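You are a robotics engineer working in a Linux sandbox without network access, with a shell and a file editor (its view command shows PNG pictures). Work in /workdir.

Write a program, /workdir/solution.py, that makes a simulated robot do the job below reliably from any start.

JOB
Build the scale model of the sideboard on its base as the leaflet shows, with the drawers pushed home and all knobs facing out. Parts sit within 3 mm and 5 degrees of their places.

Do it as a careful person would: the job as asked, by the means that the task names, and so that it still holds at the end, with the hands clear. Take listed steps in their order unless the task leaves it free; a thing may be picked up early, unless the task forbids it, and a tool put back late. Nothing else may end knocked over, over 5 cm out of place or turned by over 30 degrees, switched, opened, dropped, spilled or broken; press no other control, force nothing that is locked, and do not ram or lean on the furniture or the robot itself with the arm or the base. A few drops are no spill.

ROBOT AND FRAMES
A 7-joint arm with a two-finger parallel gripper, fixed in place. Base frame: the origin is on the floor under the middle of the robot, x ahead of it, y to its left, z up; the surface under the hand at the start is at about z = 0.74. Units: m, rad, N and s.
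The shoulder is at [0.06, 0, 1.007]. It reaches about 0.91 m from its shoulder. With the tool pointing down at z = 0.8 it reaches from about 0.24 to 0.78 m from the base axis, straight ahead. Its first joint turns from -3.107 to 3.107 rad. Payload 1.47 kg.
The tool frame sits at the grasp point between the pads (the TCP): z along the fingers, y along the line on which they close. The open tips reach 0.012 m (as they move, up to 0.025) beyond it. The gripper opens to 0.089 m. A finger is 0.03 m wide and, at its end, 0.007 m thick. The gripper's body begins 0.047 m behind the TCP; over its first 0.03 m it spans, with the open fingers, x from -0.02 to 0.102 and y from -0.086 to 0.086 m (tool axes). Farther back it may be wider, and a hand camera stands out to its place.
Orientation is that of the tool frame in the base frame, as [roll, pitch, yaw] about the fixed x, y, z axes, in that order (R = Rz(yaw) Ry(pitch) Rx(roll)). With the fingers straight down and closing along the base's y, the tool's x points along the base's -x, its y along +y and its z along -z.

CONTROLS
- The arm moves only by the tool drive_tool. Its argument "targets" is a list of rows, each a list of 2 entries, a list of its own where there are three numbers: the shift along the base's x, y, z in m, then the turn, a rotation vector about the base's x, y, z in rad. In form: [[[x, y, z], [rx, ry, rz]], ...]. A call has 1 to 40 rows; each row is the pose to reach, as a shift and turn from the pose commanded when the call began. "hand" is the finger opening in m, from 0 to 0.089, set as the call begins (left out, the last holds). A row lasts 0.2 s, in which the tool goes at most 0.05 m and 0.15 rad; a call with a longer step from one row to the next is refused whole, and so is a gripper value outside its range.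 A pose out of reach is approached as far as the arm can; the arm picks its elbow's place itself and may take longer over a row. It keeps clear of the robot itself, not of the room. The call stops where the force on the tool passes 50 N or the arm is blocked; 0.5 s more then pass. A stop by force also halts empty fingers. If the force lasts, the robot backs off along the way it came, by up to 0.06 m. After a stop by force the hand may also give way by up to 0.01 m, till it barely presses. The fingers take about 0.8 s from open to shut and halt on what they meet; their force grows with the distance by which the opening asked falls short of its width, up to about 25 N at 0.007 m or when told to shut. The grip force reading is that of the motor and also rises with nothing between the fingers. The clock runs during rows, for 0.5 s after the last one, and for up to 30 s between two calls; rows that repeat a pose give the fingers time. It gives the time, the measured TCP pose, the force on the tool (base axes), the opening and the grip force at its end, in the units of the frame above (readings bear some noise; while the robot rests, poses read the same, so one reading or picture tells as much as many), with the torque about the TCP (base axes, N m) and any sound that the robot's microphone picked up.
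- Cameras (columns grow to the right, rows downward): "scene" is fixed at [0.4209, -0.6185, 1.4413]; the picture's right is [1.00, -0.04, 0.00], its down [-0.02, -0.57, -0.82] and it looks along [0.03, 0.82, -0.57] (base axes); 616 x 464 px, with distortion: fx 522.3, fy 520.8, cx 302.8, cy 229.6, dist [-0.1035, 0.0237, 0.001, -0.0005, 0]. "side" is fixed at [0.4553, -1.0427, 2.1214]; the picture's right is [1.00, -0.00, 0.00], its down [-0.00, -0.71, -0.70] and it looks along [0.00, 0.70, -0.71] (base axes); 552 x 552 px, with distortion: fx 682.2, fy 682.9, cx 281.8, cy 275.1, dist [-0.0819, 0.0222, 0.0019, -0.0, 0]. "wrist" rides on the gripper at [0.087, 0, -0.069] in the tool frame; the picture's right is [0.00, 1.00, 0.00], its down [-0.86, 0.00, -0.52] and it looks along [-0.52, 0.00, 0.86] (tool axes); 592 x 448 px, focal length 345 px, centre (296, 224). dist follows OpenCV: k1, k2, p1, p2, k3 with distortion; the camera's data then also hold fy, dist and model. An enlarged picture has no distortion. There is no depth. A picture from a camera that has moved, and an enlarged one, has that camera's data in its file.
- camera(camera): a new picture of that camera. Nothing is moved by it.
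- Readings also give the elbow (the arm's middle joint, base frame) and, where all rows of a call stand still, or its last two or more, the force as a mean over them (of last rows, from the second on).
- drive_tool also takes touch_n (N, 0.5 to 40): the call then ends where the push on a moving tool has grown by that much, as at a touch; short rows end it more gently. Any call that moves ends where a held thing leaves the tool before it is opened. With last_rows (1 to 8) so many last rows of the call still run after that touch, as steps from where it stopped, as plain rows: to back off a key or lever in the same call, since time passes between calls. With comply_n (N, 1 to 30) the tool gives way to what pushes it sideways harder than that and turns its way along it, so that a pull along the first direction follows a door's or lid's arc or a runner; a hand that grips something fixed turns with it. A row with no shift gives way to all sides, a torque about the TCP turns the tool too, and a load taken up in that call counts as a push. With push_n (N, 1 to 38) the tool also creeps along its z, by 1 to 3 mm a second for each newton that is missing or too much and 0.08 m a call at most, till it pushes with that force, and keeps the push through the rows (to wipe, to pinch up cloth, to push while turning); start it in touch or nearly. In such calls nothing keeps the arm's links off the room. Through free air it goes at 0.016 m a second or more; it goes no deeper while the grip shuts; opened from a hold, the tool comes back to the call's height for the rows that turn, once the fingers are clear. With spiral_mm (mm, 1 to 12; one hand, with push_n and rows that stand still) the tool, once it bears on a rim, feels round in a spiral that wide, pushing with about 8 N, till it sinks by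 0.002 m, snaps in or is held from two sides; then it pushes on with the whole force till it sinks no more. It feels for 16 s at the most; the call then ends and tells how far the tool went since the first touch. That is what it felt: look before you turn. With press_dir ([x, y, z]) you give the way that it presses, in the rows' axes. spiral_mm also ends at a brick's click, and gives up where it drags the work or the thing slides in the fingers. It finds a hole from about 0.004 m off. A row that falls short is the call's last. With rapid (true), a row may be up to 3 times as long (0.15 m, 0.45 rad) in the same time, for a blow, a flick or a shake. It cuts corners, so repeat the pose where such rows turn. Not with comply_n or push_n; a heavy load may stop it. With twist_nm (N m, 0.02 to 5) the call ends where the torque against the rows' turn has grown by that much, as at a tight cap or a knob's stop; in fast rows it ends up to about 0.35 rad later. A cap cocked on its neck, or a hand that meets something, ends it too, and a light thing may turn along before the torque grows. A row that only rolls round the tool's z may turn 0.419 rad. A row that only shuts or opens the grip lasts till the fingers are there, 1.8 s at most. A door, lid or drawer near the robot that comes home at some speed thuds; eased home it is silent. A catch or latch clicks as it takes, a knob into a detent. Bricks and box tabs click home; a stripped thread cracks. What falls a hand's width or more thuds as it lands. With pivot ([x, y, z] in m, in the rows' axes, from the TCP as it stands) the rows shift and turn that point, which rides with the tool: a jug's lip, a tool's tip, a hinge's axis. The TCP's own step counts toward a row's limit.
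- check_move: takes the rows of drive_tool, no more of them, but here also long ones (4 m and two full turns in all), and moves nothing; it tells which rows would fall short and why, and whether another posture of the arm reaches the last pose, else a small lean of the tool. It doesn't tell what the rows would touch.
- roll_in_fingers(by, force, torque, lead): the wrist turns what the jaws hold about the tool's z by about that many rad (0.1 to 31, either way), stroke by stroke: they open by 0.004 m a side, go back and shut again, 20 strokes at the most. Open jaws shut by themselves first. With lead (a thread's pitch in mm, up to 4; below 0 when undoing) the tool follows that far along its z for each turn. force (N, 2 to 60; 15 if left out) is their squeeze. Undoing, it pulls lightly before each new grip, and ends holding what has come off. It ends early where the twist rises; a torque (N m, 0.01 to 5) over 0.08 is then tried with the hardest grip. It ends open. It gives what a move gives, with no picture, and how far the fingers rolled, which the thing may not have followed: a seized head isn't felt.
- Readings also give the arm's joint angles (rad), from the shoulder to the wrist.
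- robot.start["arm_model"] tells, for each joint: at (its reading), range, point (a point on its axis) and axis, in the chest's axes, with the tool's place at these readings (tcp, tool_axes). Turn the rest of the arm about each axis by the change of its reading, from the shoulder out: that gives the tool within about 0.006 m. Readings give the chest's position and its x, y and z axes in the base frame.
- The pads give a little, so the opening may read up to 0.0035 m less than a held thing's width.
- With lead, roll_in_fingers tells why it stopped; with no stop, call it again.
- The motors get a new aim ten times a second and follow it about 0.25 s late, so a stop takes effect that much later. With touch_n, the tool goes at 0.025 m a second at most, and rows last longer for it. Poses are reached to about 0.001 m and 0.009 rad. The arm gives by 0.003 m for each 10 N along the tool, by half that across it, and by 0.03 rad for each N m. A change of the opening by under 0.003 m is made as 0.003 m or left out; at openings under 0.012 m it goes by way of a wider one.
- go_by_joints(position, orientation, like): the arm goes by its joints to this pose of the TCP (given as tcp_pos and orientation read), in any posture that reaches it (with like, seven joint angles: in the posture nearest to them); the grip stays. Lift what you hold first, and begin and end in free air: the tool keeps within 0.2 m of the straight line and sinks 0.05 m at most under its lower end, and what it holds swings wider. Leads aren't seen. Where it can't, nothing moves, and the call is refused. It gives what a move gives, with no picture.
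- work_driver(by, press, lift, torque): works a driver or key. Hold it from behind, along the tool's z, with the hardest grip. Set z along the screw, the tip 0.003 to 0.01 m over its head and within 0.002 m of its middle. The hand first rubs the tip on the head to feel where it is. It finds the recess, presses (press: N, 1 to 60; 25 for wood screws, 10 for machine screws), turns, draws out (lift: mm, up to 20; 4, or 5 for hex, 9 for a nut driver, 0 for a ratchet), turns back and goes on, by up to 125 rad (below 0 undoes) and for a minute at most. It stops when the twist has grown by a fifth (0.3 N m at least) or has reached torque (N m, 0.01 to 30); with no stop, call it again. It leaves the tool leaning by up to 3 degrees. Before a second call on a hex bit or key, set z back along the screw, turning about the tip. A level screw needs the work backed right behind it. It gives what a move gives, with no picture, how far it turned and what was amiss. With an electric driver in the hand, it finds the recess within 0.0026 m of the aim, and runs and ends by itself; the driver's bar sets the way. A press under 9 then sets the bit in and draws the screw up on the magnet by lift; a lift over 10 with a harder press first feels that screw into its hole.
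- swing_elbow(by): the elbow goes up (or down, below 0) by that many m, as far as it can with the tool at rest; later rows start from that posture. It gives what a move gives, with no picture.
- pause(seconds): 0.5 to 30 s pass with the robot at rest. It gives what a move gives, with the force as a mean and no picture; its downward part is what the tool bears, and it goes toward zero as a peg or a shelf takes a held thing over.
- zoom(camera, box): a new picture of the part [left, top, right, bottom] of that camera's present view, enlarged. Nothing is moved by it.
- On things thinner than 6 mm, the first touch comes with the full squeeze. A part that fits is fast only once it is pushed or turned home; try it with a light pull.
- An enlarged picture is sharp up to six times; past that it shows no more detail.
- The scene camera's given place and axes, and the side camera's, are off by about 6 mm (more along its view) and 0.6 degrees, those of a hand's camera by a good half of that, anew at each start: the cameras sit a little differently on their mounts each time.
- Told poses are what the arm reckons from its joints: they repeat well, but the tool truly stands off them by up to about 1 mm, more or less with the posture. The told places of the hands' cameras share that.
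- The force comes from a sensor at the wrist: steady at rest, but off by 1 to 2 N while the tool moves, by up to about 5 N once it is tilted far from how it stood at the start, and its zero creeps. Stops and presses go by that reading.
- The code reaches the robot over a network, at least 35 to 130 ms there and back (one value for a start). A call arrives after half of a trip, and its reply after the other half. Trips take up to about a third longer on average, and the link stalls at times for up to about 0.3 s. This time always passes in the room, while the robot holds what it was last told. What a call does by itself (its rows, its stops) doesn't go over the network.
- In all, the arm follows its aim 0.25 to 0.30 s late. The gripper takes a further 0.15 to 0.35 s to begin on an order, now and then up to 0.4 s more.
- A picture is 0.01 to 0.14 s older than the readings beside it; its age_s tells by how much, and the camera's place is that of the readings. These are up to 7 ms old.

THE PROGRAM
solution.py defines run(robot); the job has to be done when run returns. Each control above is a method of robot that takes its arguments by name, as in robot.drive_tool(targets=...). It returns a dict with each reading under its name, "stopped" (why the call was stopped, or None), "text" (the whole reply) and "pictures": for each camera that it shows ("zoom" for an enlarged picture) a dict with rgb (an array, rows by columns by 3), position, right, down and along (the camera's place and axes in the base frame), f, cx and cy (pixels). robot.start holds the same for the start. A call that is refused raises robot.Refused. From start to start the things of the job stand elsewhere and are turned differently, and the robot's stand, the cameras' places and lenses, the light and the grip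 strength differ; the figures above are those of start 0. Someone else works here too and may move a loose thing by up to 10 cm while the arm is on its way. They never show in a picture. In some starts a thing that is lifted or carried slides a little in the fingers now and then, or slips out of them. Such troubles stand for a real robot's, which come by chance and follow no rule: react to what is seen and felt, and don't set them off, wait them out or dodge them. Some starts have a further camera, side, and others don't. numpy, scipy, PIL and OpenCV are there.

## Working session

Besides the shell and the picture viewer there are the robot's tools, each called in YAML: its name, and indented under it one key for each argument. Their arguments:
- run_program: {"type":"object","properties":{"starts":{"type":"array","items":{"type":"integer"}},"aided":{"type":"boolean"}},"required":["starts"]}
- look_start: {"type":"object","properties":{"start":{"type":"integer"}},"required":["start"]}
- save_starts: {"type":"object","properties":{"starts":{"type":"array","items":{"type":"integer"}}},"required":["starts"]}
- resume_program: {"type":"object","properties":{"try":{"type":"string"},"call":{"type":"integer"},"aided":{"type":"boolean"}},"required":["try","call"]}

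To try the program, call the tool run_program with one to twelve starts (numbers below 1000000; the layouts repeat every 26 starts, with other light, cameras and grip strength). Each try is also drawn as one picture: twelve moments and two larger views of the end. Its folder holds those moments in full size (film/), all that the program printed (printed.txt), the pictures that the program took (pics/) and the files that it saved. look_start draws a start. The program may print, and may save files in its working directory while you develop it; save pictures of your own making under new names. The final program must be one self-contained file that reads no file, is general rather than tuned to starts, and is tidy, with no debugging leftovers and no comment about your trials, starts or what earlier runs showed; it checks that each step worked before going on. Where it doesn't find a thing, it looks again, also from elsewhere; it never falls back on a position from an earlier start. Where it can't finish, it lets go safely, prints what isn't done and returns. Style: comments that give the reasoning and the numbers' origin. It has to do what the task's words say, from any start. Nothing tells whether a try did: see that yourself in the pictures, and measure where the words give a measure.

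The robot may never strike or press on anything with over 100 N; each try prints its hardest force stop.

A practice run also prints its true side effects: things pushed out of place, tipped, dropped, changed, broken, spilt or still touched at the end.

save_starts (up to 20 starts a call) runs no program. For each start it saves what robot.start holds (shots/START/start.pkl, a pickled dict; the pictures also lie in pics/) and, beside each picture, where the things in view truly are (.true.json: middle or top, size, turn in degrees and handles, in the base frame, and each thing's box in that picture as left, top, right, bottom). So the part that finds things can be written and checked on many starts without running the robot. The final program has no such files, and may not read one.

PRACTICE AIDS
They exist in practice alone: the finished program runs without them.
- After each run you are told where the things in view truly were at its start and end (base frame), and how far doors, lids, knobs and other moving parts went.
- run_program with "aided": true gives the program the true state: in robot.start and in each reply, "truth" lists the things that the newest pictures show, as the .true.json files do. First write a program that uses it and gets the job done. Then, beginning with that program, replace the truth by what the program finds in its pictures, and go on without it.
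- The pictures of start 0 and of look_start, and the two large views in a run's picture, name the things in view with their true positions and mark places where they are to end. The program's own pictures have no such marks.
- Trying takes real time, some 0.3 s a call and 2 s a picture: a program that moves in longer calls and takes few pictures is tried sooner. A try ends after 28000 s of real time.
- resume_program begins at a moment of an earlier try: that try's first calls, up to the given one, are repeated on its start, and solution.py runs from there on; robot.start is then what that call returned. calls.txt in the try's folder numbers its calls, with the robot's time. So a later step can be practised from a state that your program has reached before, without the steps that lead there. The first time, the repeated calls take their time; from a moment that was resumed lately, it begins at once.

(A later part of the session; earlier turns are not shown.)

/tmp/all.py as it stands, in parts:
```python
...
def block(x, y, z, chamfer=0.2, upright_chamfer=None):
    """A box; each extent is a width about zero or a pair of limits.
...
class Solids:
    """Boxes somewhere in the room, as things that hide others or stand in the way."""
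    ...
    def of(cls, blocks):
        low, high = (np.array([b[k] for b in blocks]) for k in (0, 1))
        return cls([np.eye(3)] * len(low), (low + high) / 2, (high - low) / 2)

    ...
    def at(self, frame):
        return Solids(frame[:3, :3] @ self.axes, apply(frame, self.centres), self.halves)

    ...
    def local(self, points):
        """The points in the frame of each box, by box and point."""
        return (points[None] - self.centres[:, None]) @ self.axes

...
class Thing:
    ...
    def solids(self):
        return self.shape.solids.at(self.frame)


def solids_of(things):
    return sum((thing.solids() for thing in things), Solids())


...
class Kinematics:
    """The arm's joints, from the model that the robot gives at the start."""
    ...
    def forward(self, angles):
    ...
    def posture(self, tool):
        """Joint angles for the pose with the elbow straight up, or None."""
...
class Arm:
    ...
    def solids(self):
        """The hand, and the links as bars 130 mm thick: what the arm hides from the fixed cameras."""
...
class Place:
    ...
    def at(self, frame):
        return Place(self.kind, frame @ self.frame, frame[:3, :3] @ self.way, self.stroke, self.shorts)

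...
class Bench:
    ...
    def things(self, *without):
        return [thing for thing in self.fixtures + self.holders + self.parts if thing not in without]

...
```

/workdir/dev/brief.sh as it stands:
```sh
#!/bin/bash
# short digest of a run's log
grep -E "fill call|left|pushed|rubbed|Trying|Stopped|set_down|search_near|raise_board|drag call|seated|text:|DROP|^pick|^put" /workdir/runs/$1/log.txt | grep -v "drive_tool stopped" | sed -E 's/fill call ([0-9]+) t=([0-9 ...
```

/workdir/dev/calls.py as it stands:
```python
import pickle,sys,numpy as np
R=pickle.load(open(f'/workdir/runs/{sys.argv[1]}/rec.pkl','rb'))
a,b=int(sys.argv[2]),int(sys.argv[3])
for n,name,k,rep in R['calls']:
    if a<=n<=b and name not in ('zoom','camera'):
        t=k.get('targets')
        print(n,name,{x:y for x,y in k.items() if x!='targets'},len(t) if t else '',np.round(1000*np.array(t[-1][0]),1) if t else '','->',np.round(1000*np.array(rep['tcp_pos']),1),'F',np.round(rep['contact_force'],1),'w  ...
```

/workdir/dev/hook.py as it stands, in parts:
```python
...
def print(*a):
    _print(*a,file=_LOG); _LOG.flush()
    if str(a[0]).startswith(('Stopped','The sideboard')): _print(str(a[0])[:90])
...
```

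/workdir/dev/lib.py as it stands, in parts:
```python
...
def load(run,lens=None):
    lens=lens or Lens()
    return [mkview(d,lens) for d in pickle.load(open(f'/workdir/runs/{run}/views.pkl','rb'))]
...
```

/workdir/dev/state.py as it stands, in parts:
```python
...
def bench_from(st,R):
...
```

View /workdir/runs/030_start53/film.png

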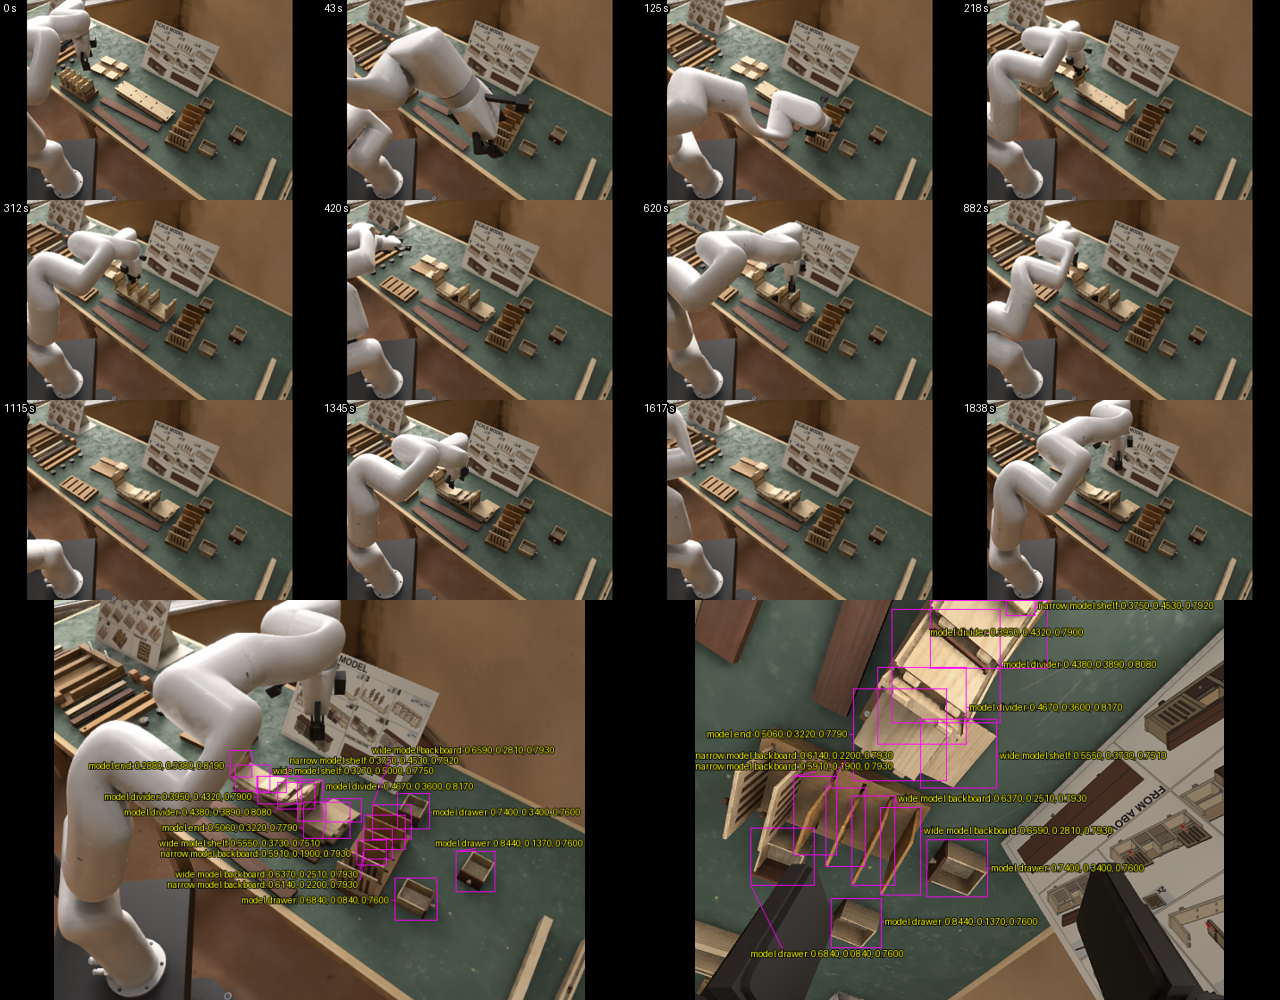

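```bash
cd /workdir && grep -n "" runs/030_start53/log.txt | sed -n '/fill call 203/,/find_again/p' | cut -c1-200 | head -40; dev/py dev/calls.py 030_start53 196 235 | cut -c1-170; W=300 dev/brief.sh 027_start53 400 | sed -n 7,9p
```

```text
144:fill call 203 t=354 cpu=87: ===== wide shelf lens (1.9 -0.3 7.3 | -0.0 -0.0 0.3)
145:    #105 come_over locate WIDE_SHELF pics [99] score 1.00 shown 39 d=(0.3 -0.3 0.3 | 0.1 -0.1 -0.2)
146:pick call 205 t=358 cpu=88: wide shelf at (215.8 781.9 760.6 | -0.8 0.5 -38.7) tilt 1 cost 5.50 w 56 d 11 tool [ 79. 794. 779.  59.  21. -24.]
147:put call 209 t=366 cpu=88: (123.0 0.0 45.0 | -0.0 0.0 180.0) w=57.2 q=[ 1.   1.2  0.7  0.9 -0.3  0.7 -1.1]
148:    #106 look_round refine guide pics [100] score 0.76 shown 83 d=(-0.1 0.4 -0.1 | -0.0 0.0 0.1)
149:    #107 look_round refine guide pics [101] score 0.84 shown 324 d=(0.4 -0.2 -0.1 | 0.0 0.0 0.1)
150:    #108 look_round refine guide pics [102] score 0.93 shown 239 d=(0.0 0.3 -0.1 | -0.0 -0.0 0.1)
151:    #109 look_in_hand refine WIDE_SHELF pics [100, 101, 102] score 0.27 shown 101 d=(-0.1 0.3 0.2 | 0.1 -0.0 -0.4)
152:    #110 look_in_hand locate WIDE_SHELF pics [100, 101, 102] score 0.39 shown 86 d=(-2.0 -0.4 3.5 | -1.1 -10.6 -1.8)
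153:    #111 look_in_hand locate WIDE_SHELF pics [100, 101, 102] score 0.47 shown 66 d=(-6.7 -2.4 19.1 | -3.3 -29.5 -5.9)
154:Trying again: the wide shelf does not sit in the hand as it should.
155:set_down call 215 t=375 cpu=88: 
156:put call 215 t=375 cpu=88: (-388.8 24.3 -11.5 | -0.1 -0.1 6.4) w=56.0 q=[ 1.   0.5 -0.3  1.6 -0.4  1.3  1.8]
157:    #112 look_round refine guide pics [103] score 0.96 shown 18 d=(0.5 0.4 0.0 | 0.0 0.0 -0.0)
158:    #113 look_round refine guide pics [104] score 0.00 shown 6 d=(0.0 -0.0 0.0 | -0.0 0.0 -0.0)
159:    #114 look_round locate guide pics [104] score 0.00 shown 6 d=(-11.9 2.1 0.0 | 0.0 -0.0 3.4)
160:    #115 look_round refine guide pics [105] score 0.99 shown 38 d=(0.2 -0.3 -0.0 | 0.0 0.0 0.1)
161:    #116 look_in_hand refine WIDE_SHELF pics [103, 104, 105] score 0.17 shown 48 d=(-0.1 -0.1 0.2 | -0.0 -0.1 -0.1)
162:    #117 look_in_hand locate WIDE_SHELF pics [103, 104, 105] score 0.31 shown 43 d=(-0.0 -1.1 5.8 | 0.0 -0.0 -0.1)
163:    #118 look_in_hand locate WIDE_SHELF pics [103, 104, 105] score 0.53 shown 49 d=(-2.5 -0.4 -1.0 | -0.7 -6.2 -5.2)
164:put call 220 t=386 cpu=89: (-399.2 119.8 -11.6 | -0.9 0.2 6.2) w=56.0 q=[ 0.8  0.9  0.7  1.6 -0.2  0.4 -1. ]
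165:    #119 look_round refine guide pics [106] score 0.97 shown 6 d=(0.4 -0.0 0.0 | -0.0 0.0 -0.0)
166:    #120 look_round refine guide pics [107] score 0.80 shown 19 d=(-0.8 0.4 0.1 | -0.0 -0.0 0.0)
167:    #121 look_round refine guide pics [108] score 1.00 shown 14 d=(0.1 -0.2 -0.0 | -0.0 -0.0 0.0)
168:    #122 look_in_hand refine WIDE_SHELF pics [106, 107, 108] score 0.13 shown 46 d=(-0.1 -0.1 0.1 | -0.0 -0.0 -0.0)
169:    #123 look_in_hand locate WIDE_SHELF pics [106, 107, 108] score 0.35 shown 38 d=(-2.4 -0.3 0.4 | -1.1 -10.4 -2.3)
170:    #124 look_in_hand locate WIDE_SHELF pics [106, 107, 108] score 0.84 shown 21 d=(-11.6 1.5 11.3 | -4.0 -37.9 -5.8)
171:    #125 look_round refine guide pics [109] score 0.00 shown 0 d=(-0.0 0.0 0.0 | -0.0 -0.0 -0.0)
172:    #126 look_round locate guide pics [109] score 0.00 shown 0 d=(-0.0 0.0 0.0 | -0.0 -0.0 -0.0)
173:    #127 look_round refine guide pics [110] score 0.86 shown 26 d=(-0.6 0.9 0.1 | -0.0 0.0 -0.0)
174:    #128 look_round refine guide pics [111] score 0.96 shown 5 d=(0.3 -0.4 -0.0 | -0.0 -0.0 0.0)
175:    #129 look_in_hand refine WIDE_SHELF pics [109, 110, 111] score 0.54 shown 62 d=(0.8 0.2 -0.5 | -0.1 -0.3 -0.3)
176:    #130 look_in_hand locate WIDE_SHELF pics [109, 110, 111] score 0.53 shown 59 d=(0.6 0.3 -3.2 | 0.2 3.3 0.2)
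177:    #131 look_in_hand locate WIDE_SHELF pics [109, 110, 111] score 0.63 shown 58 d=(1.6 0.3 -6.6 | 0.8 9.9 -1.3)
178:    #132 look_round refine guide pics [112] score 1.00 shown 6 d=(0.4 0.2 -0.0 | 0.0 -0.0 -0.0)
179:    #133 look_round refine guide pics [113] score 0.75 shown 24 d=(-0.5 0.7 0.1 | -0.0 0.0 -0.0)
180:    #134 look_round locate guide pics [113] score 0.98 shown 24 d=(-0.8 0.9 0.0 | 0.0 0.0 0.0)
181:    #135 look_round refine guide pics [114] score 0.97 shown 9 d=(0.2 -0.6 -0.0 | -0.0 -0.0 0.0)
182:    #136 look_in_hand refine WIDE_SHELF pics [112, 113, 114] score 0.23 shown 54 d=(-0.0 -0.3 0.1 | 0.0 0.1 0.1)
183:    #137 look_in_hand locate WIDE_SHELF pics [112, 113, 114] score 0.80 shown 54 d=(0.0 -0.3 -0.5 | -0.7 -8.7 -1.7)
196 drive_tool {} 2 [ 0.3  0.4 -0.8] -> [325.6 502.1 885.4] F [-0.7  0.7  0. ] w 56.0 g 22.1 
197 drive_tool {'touch_n': 5.0} 21 [  0.    0.  -54.5] -> [325.8 501.5 833.7] F [-0.7  0.4  1.1] w 56.0 g 21.4 stopped in row 21: the force on the tool changed b
198 drive_tool {'hand': np.float64(0.063)} 1 [0. 0. 0.] -> [325.8 501.5 833.7] F [-0.7  0.7  0.4] w 63.3 g 0.1 
199 drive_tool {} 3 [ 0.  0. 16.] -> [325.7 501.7 849.5] F [-0.6  0.8  0.2] w 63.3 g 0.2 
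200 drive_tool {'hand': 0.0633} 2 [ 0.  0. 30.] -> [325.6 501.9 879.9] F [-0.6  0.4  0.3] w 63.3 g 0.0 
204 drive_tool {'hand': 0.068} 16 [-119.1  271.6  -56. ] -> [206.5 773.  823.5] F [ 1.1 -2.7 -0.1] w 68.0 g 0.0 
206 drive_tool {} 2 [  3.9   3.2 -29. ] -> [210.3 776.5 793.9] F [ 1.1 -2.6  0.2] w 68.0 g 0.1 
207 drive_tool {'touch_n': 5.0} 12 [  1.8   1.8 -15.3] -> [212.7 778.  779.1] F [ 0.9 -2.8  0.1] w 68.0 g 0.0 
208 drive_tool {'hand': 0.044} 1 [0. 0. 0.] -> [212.7 778.2 779.6] F [ 0.9 -2.1  0.8] w 57.6 g 21.9 
209 drive_tool {} 3 [ 0.  0. 20.] -> [212.5 777.9 798.7] F [ 0.9 -2.6 -0.5] w 57.2 g 21.8 
210 drive_tool {} 34 [ 281.5 -390.2  129.9] -> [493.5 387.6 928.5] F [-1.5  1.8 -0.2] w 56.0 g 21.7 
211 drive_tool {} 8 [  9.6 -57.7 -20. ] -> [503.3 330.6 909.1] F [-1.2  2.5 -0.7] w 56.0 g 21.6 
216 drive_tool {} 31 [-288.1  342.1   20. ] -> [216.  672.3 929.4] F [ 0.6 -2.2 -0.1] w 56.0 g 21.9 
217 drive_tool {} 10 [ -63.4   30.7 -107.1] -> [151.9 702.6 821.8] F [ 0.9 -2.6 -0.3] w 56.0 g 22.0 
221 drive_tool {} 5 [59.8 75.8  0.2] -> [211.8 779.1 822. ] F [ 0.9 -2.7 -0.4] w 56.0 g 22.0 
225 drive_tool {} 6 [ 11.2 -10.4 -41. ] -> [222.7 774.1 802.3] F [ 2.1 -5.1 -2.1] w 56.0 g 22.1 
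229 drive_tool {} 3 [ -2.   -2.9 -11.7] -> [222.1 766.8 774.4] F [ 2.3 -5.3  1.1] w 56.0 g 21.8 
233 drive_tool {} 3 [ 0.4  3.6 14.1] -> [222.9 770.5 789.2] F [ 2.3 -4.7 -2.3] w 56.0 g 22.0 
[202] wide shelf:;pick@204 tilt 1 cost 5.50 w 56 d 11;put; left 0.7;seat 0.2 0.94/78 proud -0.0
[225] narrow shelf:;pick@228 tilt 1 cost 0.00 w 56 d 10;put; left 0.1;seat 0.1 0.96/56 proud 0.1
[248] narrow shelf:;pick@251 tilt 0 cost 4.00 w 56 d 11;put; left 1.0;seat 0.2 0.98/50 proud 0.1
```

```bash
cd /workdir && dev/py -m dev.rec 030_start53 r109 106 107 108
```

```text
(no output)
```

View /workdir/v/a.png

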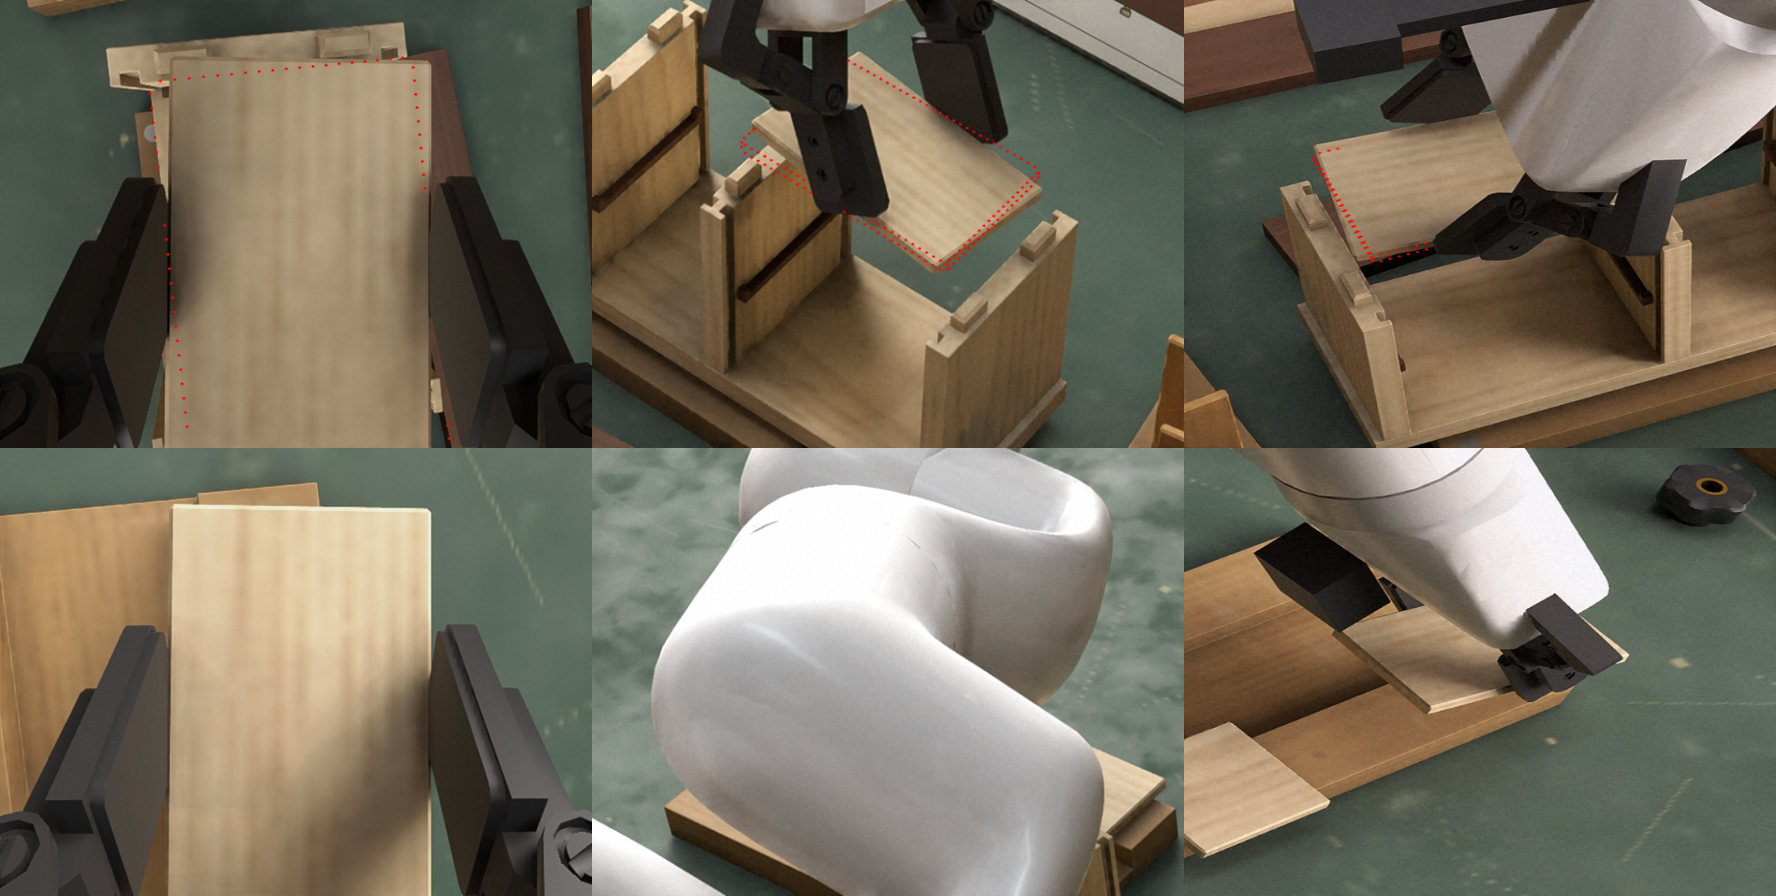

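```bash
cd /workdir && ls runs/030_start53/pics | grep -v json | grep scene | head; grep -n "heard" runs/030_start53/log.txt | head -5; dev/py dev/calls.py 030_start53 233 250 | cut -c1-170;  grep -n "" runs/030_start53/log.txt | sed -n '184,215p' | grep -v look_ | cut -c1-200; dev/py -m dev.rec 030_start53 103 104 105 119 120 127
```

```text
000_scene.png
244_scene.png
300_scene.png
376_scene.png
404_scene.png
422_scene.png
442_scene.png
513_scene.png
684_scene.png
843_scene.png
233 drive_tool {} 3 [ 0.4  3.6 14.1] -> [222.9 770.5 789.2] F [ 2.3 -4.7 -2.3] w 56.0 g 22.0 
237 drive_tool {} 5 [-1.2  0.4 26.6] -> [220.4 769.6 810.1] F [ 2.2 -4.8 -2.1] w 56.0 g 22.6 
238 drive_tool {'touch_n': 5.0} 24 [  0.   0. -70.] -> [224.5 781.  792.9] F [ 2.1 -5.4 -3. ] w 56.0 g 22.0 stopped in row 18: the arm was blocked (forearm on
239 drive_tool {'hand': np.float64(0.063)} 1 [0. 0. 0.] -> [224.5 780.6 794.3] F [ 2.4 -5.1 -2.2] w 62.9 g 0.0 
240 drive_tool {} 3 [-1.8 -2.  16.3] -> [221.8 777.9 805.3] F [ 2.4 -5.  -2.1] w 62.9 g 0.1 
241 drive_tool {} 4 [-4.4 -4.8 39.5] -> [217.8 772.8 844.6] F [ 2.3 -4.8 -2.1] w 62.9 g 0.1 
242 drive_tool {} 9 [ -0.6  -3.1 320. ] -> [ 217.3  769.6 1164.7] F [ 2.4 -4.9 -1.8] w 62.9 g 0.0 
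243 go_by_joints {'position': [0.2376504745293478, 0.4885401628086723, 1.2], 'like': [1.2217277679784488, 0.31645981910810855, 0.0, 0.945965078367254, 0.00013723589875181
244 drive_tool {'hand': 0.089} 23 [-129.   229.1 -263.6] -> [108.4 718.  936.9] F [-5.1 -4.  -0.1] w 88.7 g 0.0 
248 drive_tool {'hand': 0.089} 7 [35.9 24.8 27. ] -> [144.8 742.4 963.5] F [-4.  -3.   0.3] w 88.7 g 0.0 
250 drive_tool {'hand': 0.089} 15 [65.2 11.2 17.6] -> [209.5 753.7 981.2] F [-1.2 -3.   0.4] w 88.7 g 0.0 
192:      call 238 t=404 drive_tool stopped: stopped in row 18: the arm was blocked (forearm on something outside); the commanded pose is now the measured one F=[2.1, -5.4, -3.0] w=56.0
193:find_again call 241 t=408 cpu=91: wide shelf at (218.5 792.2 787.8 | 1.7 0.9 -39.0) spot [218. 792. 788.]
194:unfold call 241 t=408 cpu=91: q=[ 0.6  1.5  1.2  1.1 -0.   0.6 -1.8]
195:unfold call 253 t=430 cpu=91: q=[ 0.5  1.   1.   1.3 -0.2  0.7 -1. ]
196:    #146 follow_holder refine guide pics [124, 125, 126] score 0.79 shown 1182 d=(0.2 -0.1 0.1 | 0.0 -0.0 0.0)
197:    #147 recognise refine WIDE_SHELF pics [124, 125, 126] score 0.19 shown 441 d=(0.2 -0.2 -0.1 | -0.1 0.1 -0.7)
198:  recognised [(0.19, 441, [219.0, 792.0, 788.0]), (0.83, 447, [218.0, 795.0, 761.0]), (0.83, 447, [218.0, 795.0, 761.0]), (0.83, 447, [218.0, 795.0, 761.0])]
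199:  search_near pics [118, 119, 120, 121, 122, 123, 124, 125, 126] True (217.7 795.0 761.3 | 61.8 168.1 -0.2) cpu=125
200:    #148 come_over locate WIDE_SHELF pics [127] score 0.92 shown 49 d=(-1.9 -0.7 0.2 | 0.2 0.1 0.3)
201:drag call 261 t=474 cpu=128: wide shelf by [-161.    2.    0.] turn 0 tool [ 79. 804. 789.  60. -15. -26.]
202:    #149 come_over locate WIDE_SHELF pics [128] score 0.10 shown 39 d=(0.7 -8.7 0.0 | 0.0 -0.0 3.4)
203:    #150 come_over locate WIDE_SHELF pics [128] score 0.10 shown 39 d=(0.7 -8.7 0.0 | 0.0 -0.0 3.4)
204:    #151 come_over locate WIDE_SHELF pics [128] score 0.03 shown 28 d=(-11.6 -15.8 -0.0 | -0.0 0.0 13.8)
205:Trying again: the wide shelf is not where it was.
206:find_again call 269 t=493 cpu=128: wide shelf at (57.7 794.8 743.0 | 62.1 168.9 -0.0) spot [ 58. 795. 743.]
207:unfold call 279 t=511 cpu=129: q=[ 1.1  1.1  0.9  0.8 -0.4  1.1 -0.8]
208:    #152 follow_holder refine guide pics [136, 137, 138] score 0.85 shown 951 d=(-0.3 -0.1 -0.2 | -0.0 0.0 -0.0)
209:    #153 recognise refine WIDE_SHELF pics [136, 137, 138] score 0.05 shown 384 d=(-0.1 -0.2 0.1 | 0.2 0.1 0.1)
210:  recognised [(0.05, 384, [58.0, 795.0, 743.0]), (0.84, 491, [126.0, 796.0, 747.0]), (0.84, 491, [126.0, 796.0, 747.0]), (0.84, 491, [126.0, 796.0, 747.0])]
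211:  search_near pics [129, 130, 131, 132, 133, 134, 135, 136, 137, 138] True (125.9 795.8 747.9 | -1.7 -5.8 -41.2) cpu=163
212:    #154 come_over locate WIDE_SHELF pics [139] score 1.00 shown 38 d=(0.4 -0.1 -0.4 | -0.0 0.1 -0.2)
213:pick call 289 t=556 cpu=163: wide shelf at (126.2 795.4 747.6 | -1.7 -5.7 -41.4) tilt 6 cost 3.25 w 56 d 5 tool [ 85. 797. 772.  54.  31. -24.]
214:put call 293 t=562 cpu=163: (-388.9 24.0 -11.6 | -0.1 -0.1 6.4) w=56.0 q=[ 1.2  1.3  0.3  0.7  0.4  0.9 -1.3]
```

View /workdir/v/a.png

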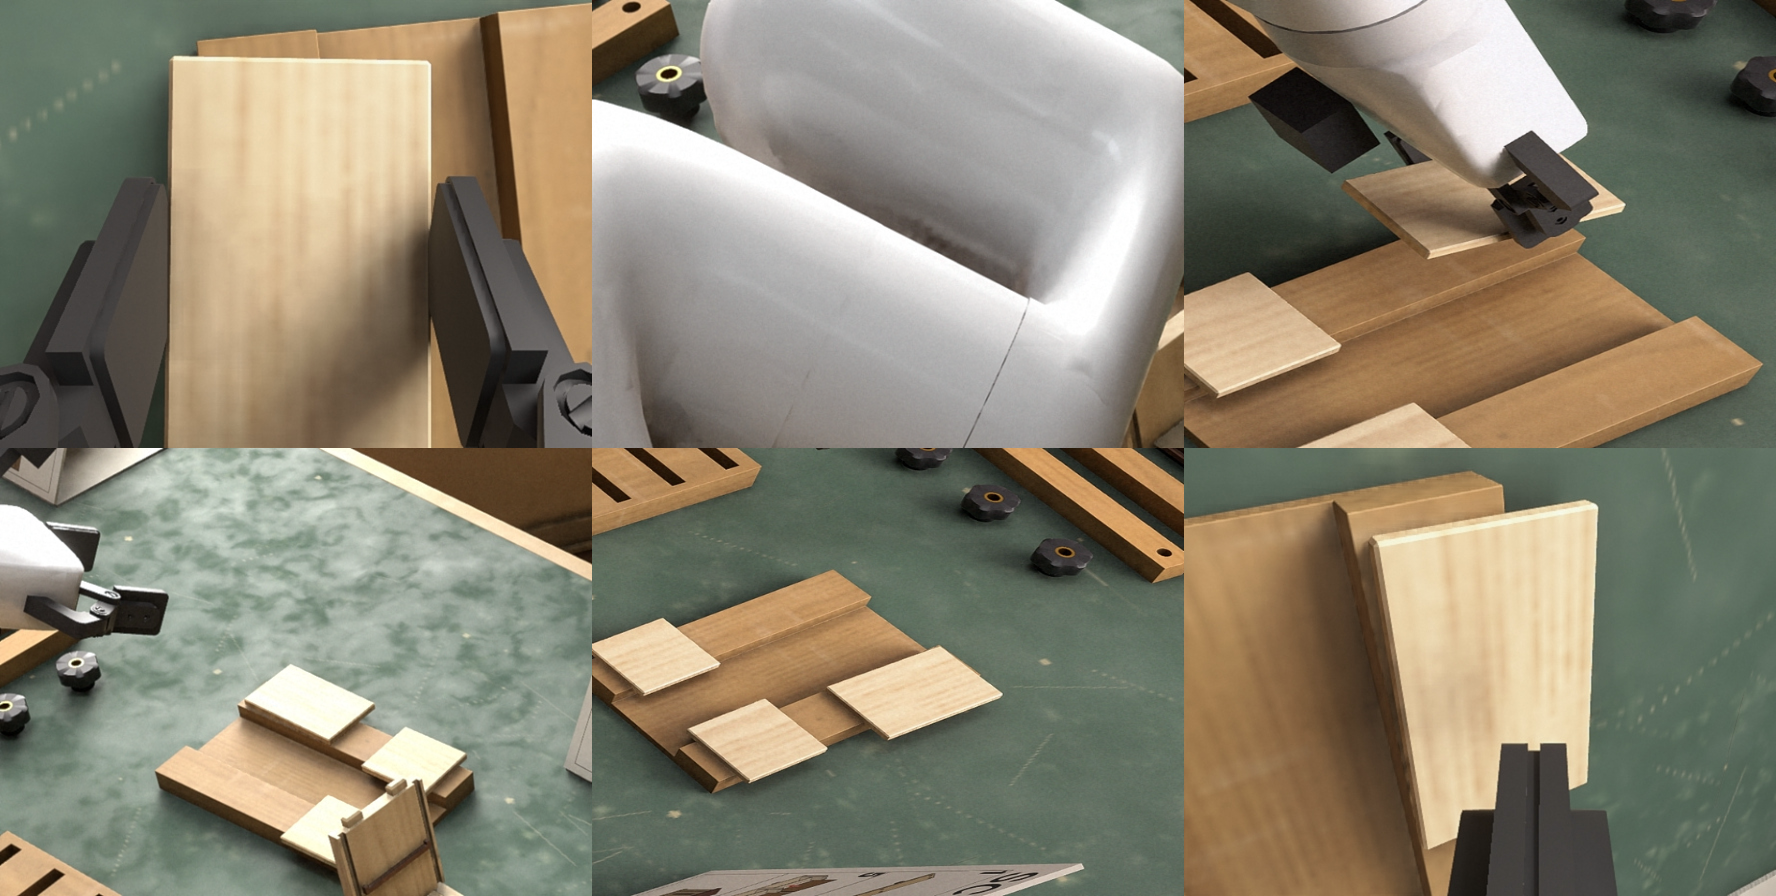

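```bash
cd /workdir && cat > dev/t_elbow.py <<'E'
# least gap between the forearm's axis and the things on the bench, per run
from dev.state import *
def axis_gap(J,q,solids):
    P=J.forward(np.array(q))[1]
    pts=np.concatenate([np.linspace(P[1],P[3],8),np.linspace(P[3],P[5],14)])
    d=np.linalg.norm(np.maximum(np.abs(solids.local(pts))-solids.halves[:,None],0),axis=2)
    return d.min(),P
for run in sys.argv[1:]:
    R=pickle.load(open(f'runs/{run}/rec.pkl','rb')); J=Kinematics(R['start'])
    if not R['states']: continue
    b=bench_from(R['states'][0],R)
    model=Solids.of([block(364,80,(0,100))]).at(b.base.frame)+solids_of(b.things())
    rows=[]
    for n,name,k,rep in R['calls']:
        if name=='drive_tool':
            g,P=axis_gap(J,rep['joint angles'],model)
            rows.append((g,n,rep,P))
    rows.sort(key=lambda r:r[0]); out=[]; last=[]
    for g,n,rep,P in rows:
        if all(abs(n-m)>8 for m in last) and len(last)<3:
            last.append(n); tool=J.forward(np.array(rep['joint angles']))[0]; q=J.posture(tool)
            g0,P0=axis_gap(J,q,model) if q is not None else (np.nan,P*np.nan)
            out.append(f"#{n} gap {g:.0f} (up {g0:.0f}) elbow z {P[3,2]:.0f} ({P0[3,2]:.0f}) q3 {rep['joint angles'][2]:.1f}")
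    print(run,' | '.join(out))
E
dev/py -m dev.t_elbow 030_start5{3,4,5,7,8,9} 027_start{1,53,54,55,57,58,61}; dev/py -c "
import pickle,numpy as np
R=pickle.load(open('runs/030_start53/rec.pkl','rb'))
for n,name,k,rep in R['calls']:
    if 203<n<242 and name=='drive_tool': print(n,np.round(rep['joint angles'],1),np.round(rep['elbow'],3),end='; ')
print(R['start']['arm_model']['point'])"
```

```text
030_start53 #238 gap 10 (up 37) elbow z 971 (1021) q3 1.2 | #225 gap 16 (up 48) elbow z 980 (1053) q3 1.2 | #304 gap 102 (up 115) elbow z 1130 (1141) q3 0.5
030_start54 #218 gap 162 (up 161) elbow z 1160 (1161) q3 -0.1 | #241 gap 165 (up 165) elbow z 1225 (1226) q3 0.1 | #174 gap 177 (up 178) elbow z 1209 (1209) q3 -0.1
030_start55 #555 gap 152 (up 154) elbow z 1104 (1108) q3 -0.3 | #248 gap 172 (up 170) elbow z 1222 (1223) q3 -0.1 | #502 gap 173 (up 173) elbow z 1164 (1165) q3 0.1
030_start57 #227 gap 163 (up 166) elbow z 1252 (1254) q3 0.2 | #253 gap 164 (up 163) elbow z 1215 (1215) q3 -0.0 | #178 gap 176 (up 174) elbow z 1212 (1218) q3 0.4
030_start58 #221 gap 160 (up 165) elbow z 1218 (1221) q3 0.3 | #598 gap 163 (up 164) elbow z 1187 (1187) q3 -0.1 | #243 gap 165 (up 164) elbow z 1161 (1162) q3 -0.1
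030_start59 #780 gap 143 (up 144) elbow z 1191 (1194) q3 0.3 | #404 gap 143 (up 143) elbow z 1200 (1202) q3 -0.2 | #413 gap 151 (up 150) elbow z 1178 (1179) q3 0.1
027_start1 #245 gap 124 (up 131) elbow z 1034 (1040) q3 0.6 | #458 gap 132 (up 134) elbow z 1021 (1021) q3 0.4 | #470 gap 132 (up 161) elbow z 1102 (1175) q3 -1.0
027_start53 #206 gap 104 (up 128) elbow z 1052 (1071) q3 0.7 | #255 gap 142 (up 142) elbow z 1084 (1084) q3 0.0 | #230 gap 159 (up 164) elbow z 1136 (1148) q3 0.5
027_start54 #221 gap 159 (up 161) elbow z 1160 (1161) q3 0.2 | #247 gap 163 (up 165) elbow z 1216 (1226) q3 0.5 | #530 gap 163 (up 165) elbow z 1108 (1113) q3 -0.3
027_start55 #422 gap 133 (up 139) elbow z 1086 (1097) q3 -0.4 | #245 gap 168 (up 171) elbow z 1221 (1222) q3 0.2 | #391 gap 172 (up 172) elbow z 1160 (1164) q3 -0.3
027_start57 #262 gap 163 (up 163) elbow z 1215 (1215) q3 -0.0 | #237 gap 164 (up 167) elbow z 1253 (1255) q3 0.2 | #190 gap 175 (up 173) elbow z 1212 (1218) q3 0.4
027_start58 #445 gap 82 (up 105) elbow z 1028 (1053) q3 -0.6 | #221 gap 162 (up 165) elbow z 1220 (1222) q3 0.2 | #246 gap 167 (up 165) elbow z 1160 (1161) q3 -0.2
027_start61 #239 gap 164 (up 167) elbow z 1193 (1196) q3 0.2 | #389 gap 169 (up 178) elbow z 1057 (1081) q3 -0.9 | #217 gap 171 (up 170) elbow z 1242 (1244) q3 0.3
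204 [ 1.   1.2  0.7  1.  -0.3  0.7 -1.1] [0.195 0.255 1.079]; 206 [ 1.   1.2  0.7  0.9 -0.3  0.7 -1.1] [0.194 0.26  1.06 ]; 207 [ 1.   1.3  0.7  0.9 -0.3  0.7 -1.1] [0.192 0.263 1.049]; 208 [ 1.   1.3  0.7  0.9 -0.3  0.7 -1.1] [0.192 0.263 1.049]; 209 [ 1.   1.2  0.7  0.9 -0.3  0.7 -1.1] [0.193 0.261 1.06 ]; 210 [ 1.   0.5 -0.2  1.5 -0.4  1.3  1.4] [0.167 0.156 1.237]; 211 [ 1.   0.5 -0.3  1.6 -0.4  1.3  1.8] [0.167 0.158 1.235]; 216 [ 0.8  0.6  0.6  1.6 -0.1  0.7 -0.7] [0.181 0.169 1.22 ]; 217 [ 0.8  0.9  0.7  1.6 -0.2  0.4 -1. ] [0.206 0.209 1.161]; 221 [ 1.   1.2  0.7  0.9 -0.2  0.8 -1.1] [0.19 0.26 1.07]; 225 [ 0.6  1.6  1.2  1.  -0.   0.6 -1.8] [0.265 0.214 0.98 ]; 229 [ 0.7  1.5  1.1  1.  -0.1  0.6 -1.7] [0.255 0.225 0.998]; 233 [ 0.7  1.6  1.2  0.9 -0.   0.7 -1.8] [0.257 0.221 0.977]; 237 [ 0.7  1.6  1.2  1.  -0.   0.7 -1.8] [0.263 0.217 0.991]; 238 [ 0.7  1.6  1.2  0.9 -0.   0.7 -1.8] [0.246 0.23  0.971]; 239 [ 0.7  1.6  1.2  0.9 -0.   0.7 -1.8] [0.247 0.229 0.972]; 240 [ 0.7  1.6  1.2  0.9 -0.   0.7 -1.8] [0.255 0.223 0.981]; 241 [ 0.6  1.5  1.2  1.1 -0.   0.6 -1.8] [0.269 0.212 1.006]; [[0.06, 0.0, 0.0], [0.06, 0.0, 0.0], [0.0533, -0.0218, 0.2921], [0.0661, 0.029, 0.2962], [0.1517, 0.3685, 0.2704], [0.1517, 0.3685, 0.2704], [0.1704, 0.4422, 0.1733]]
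```

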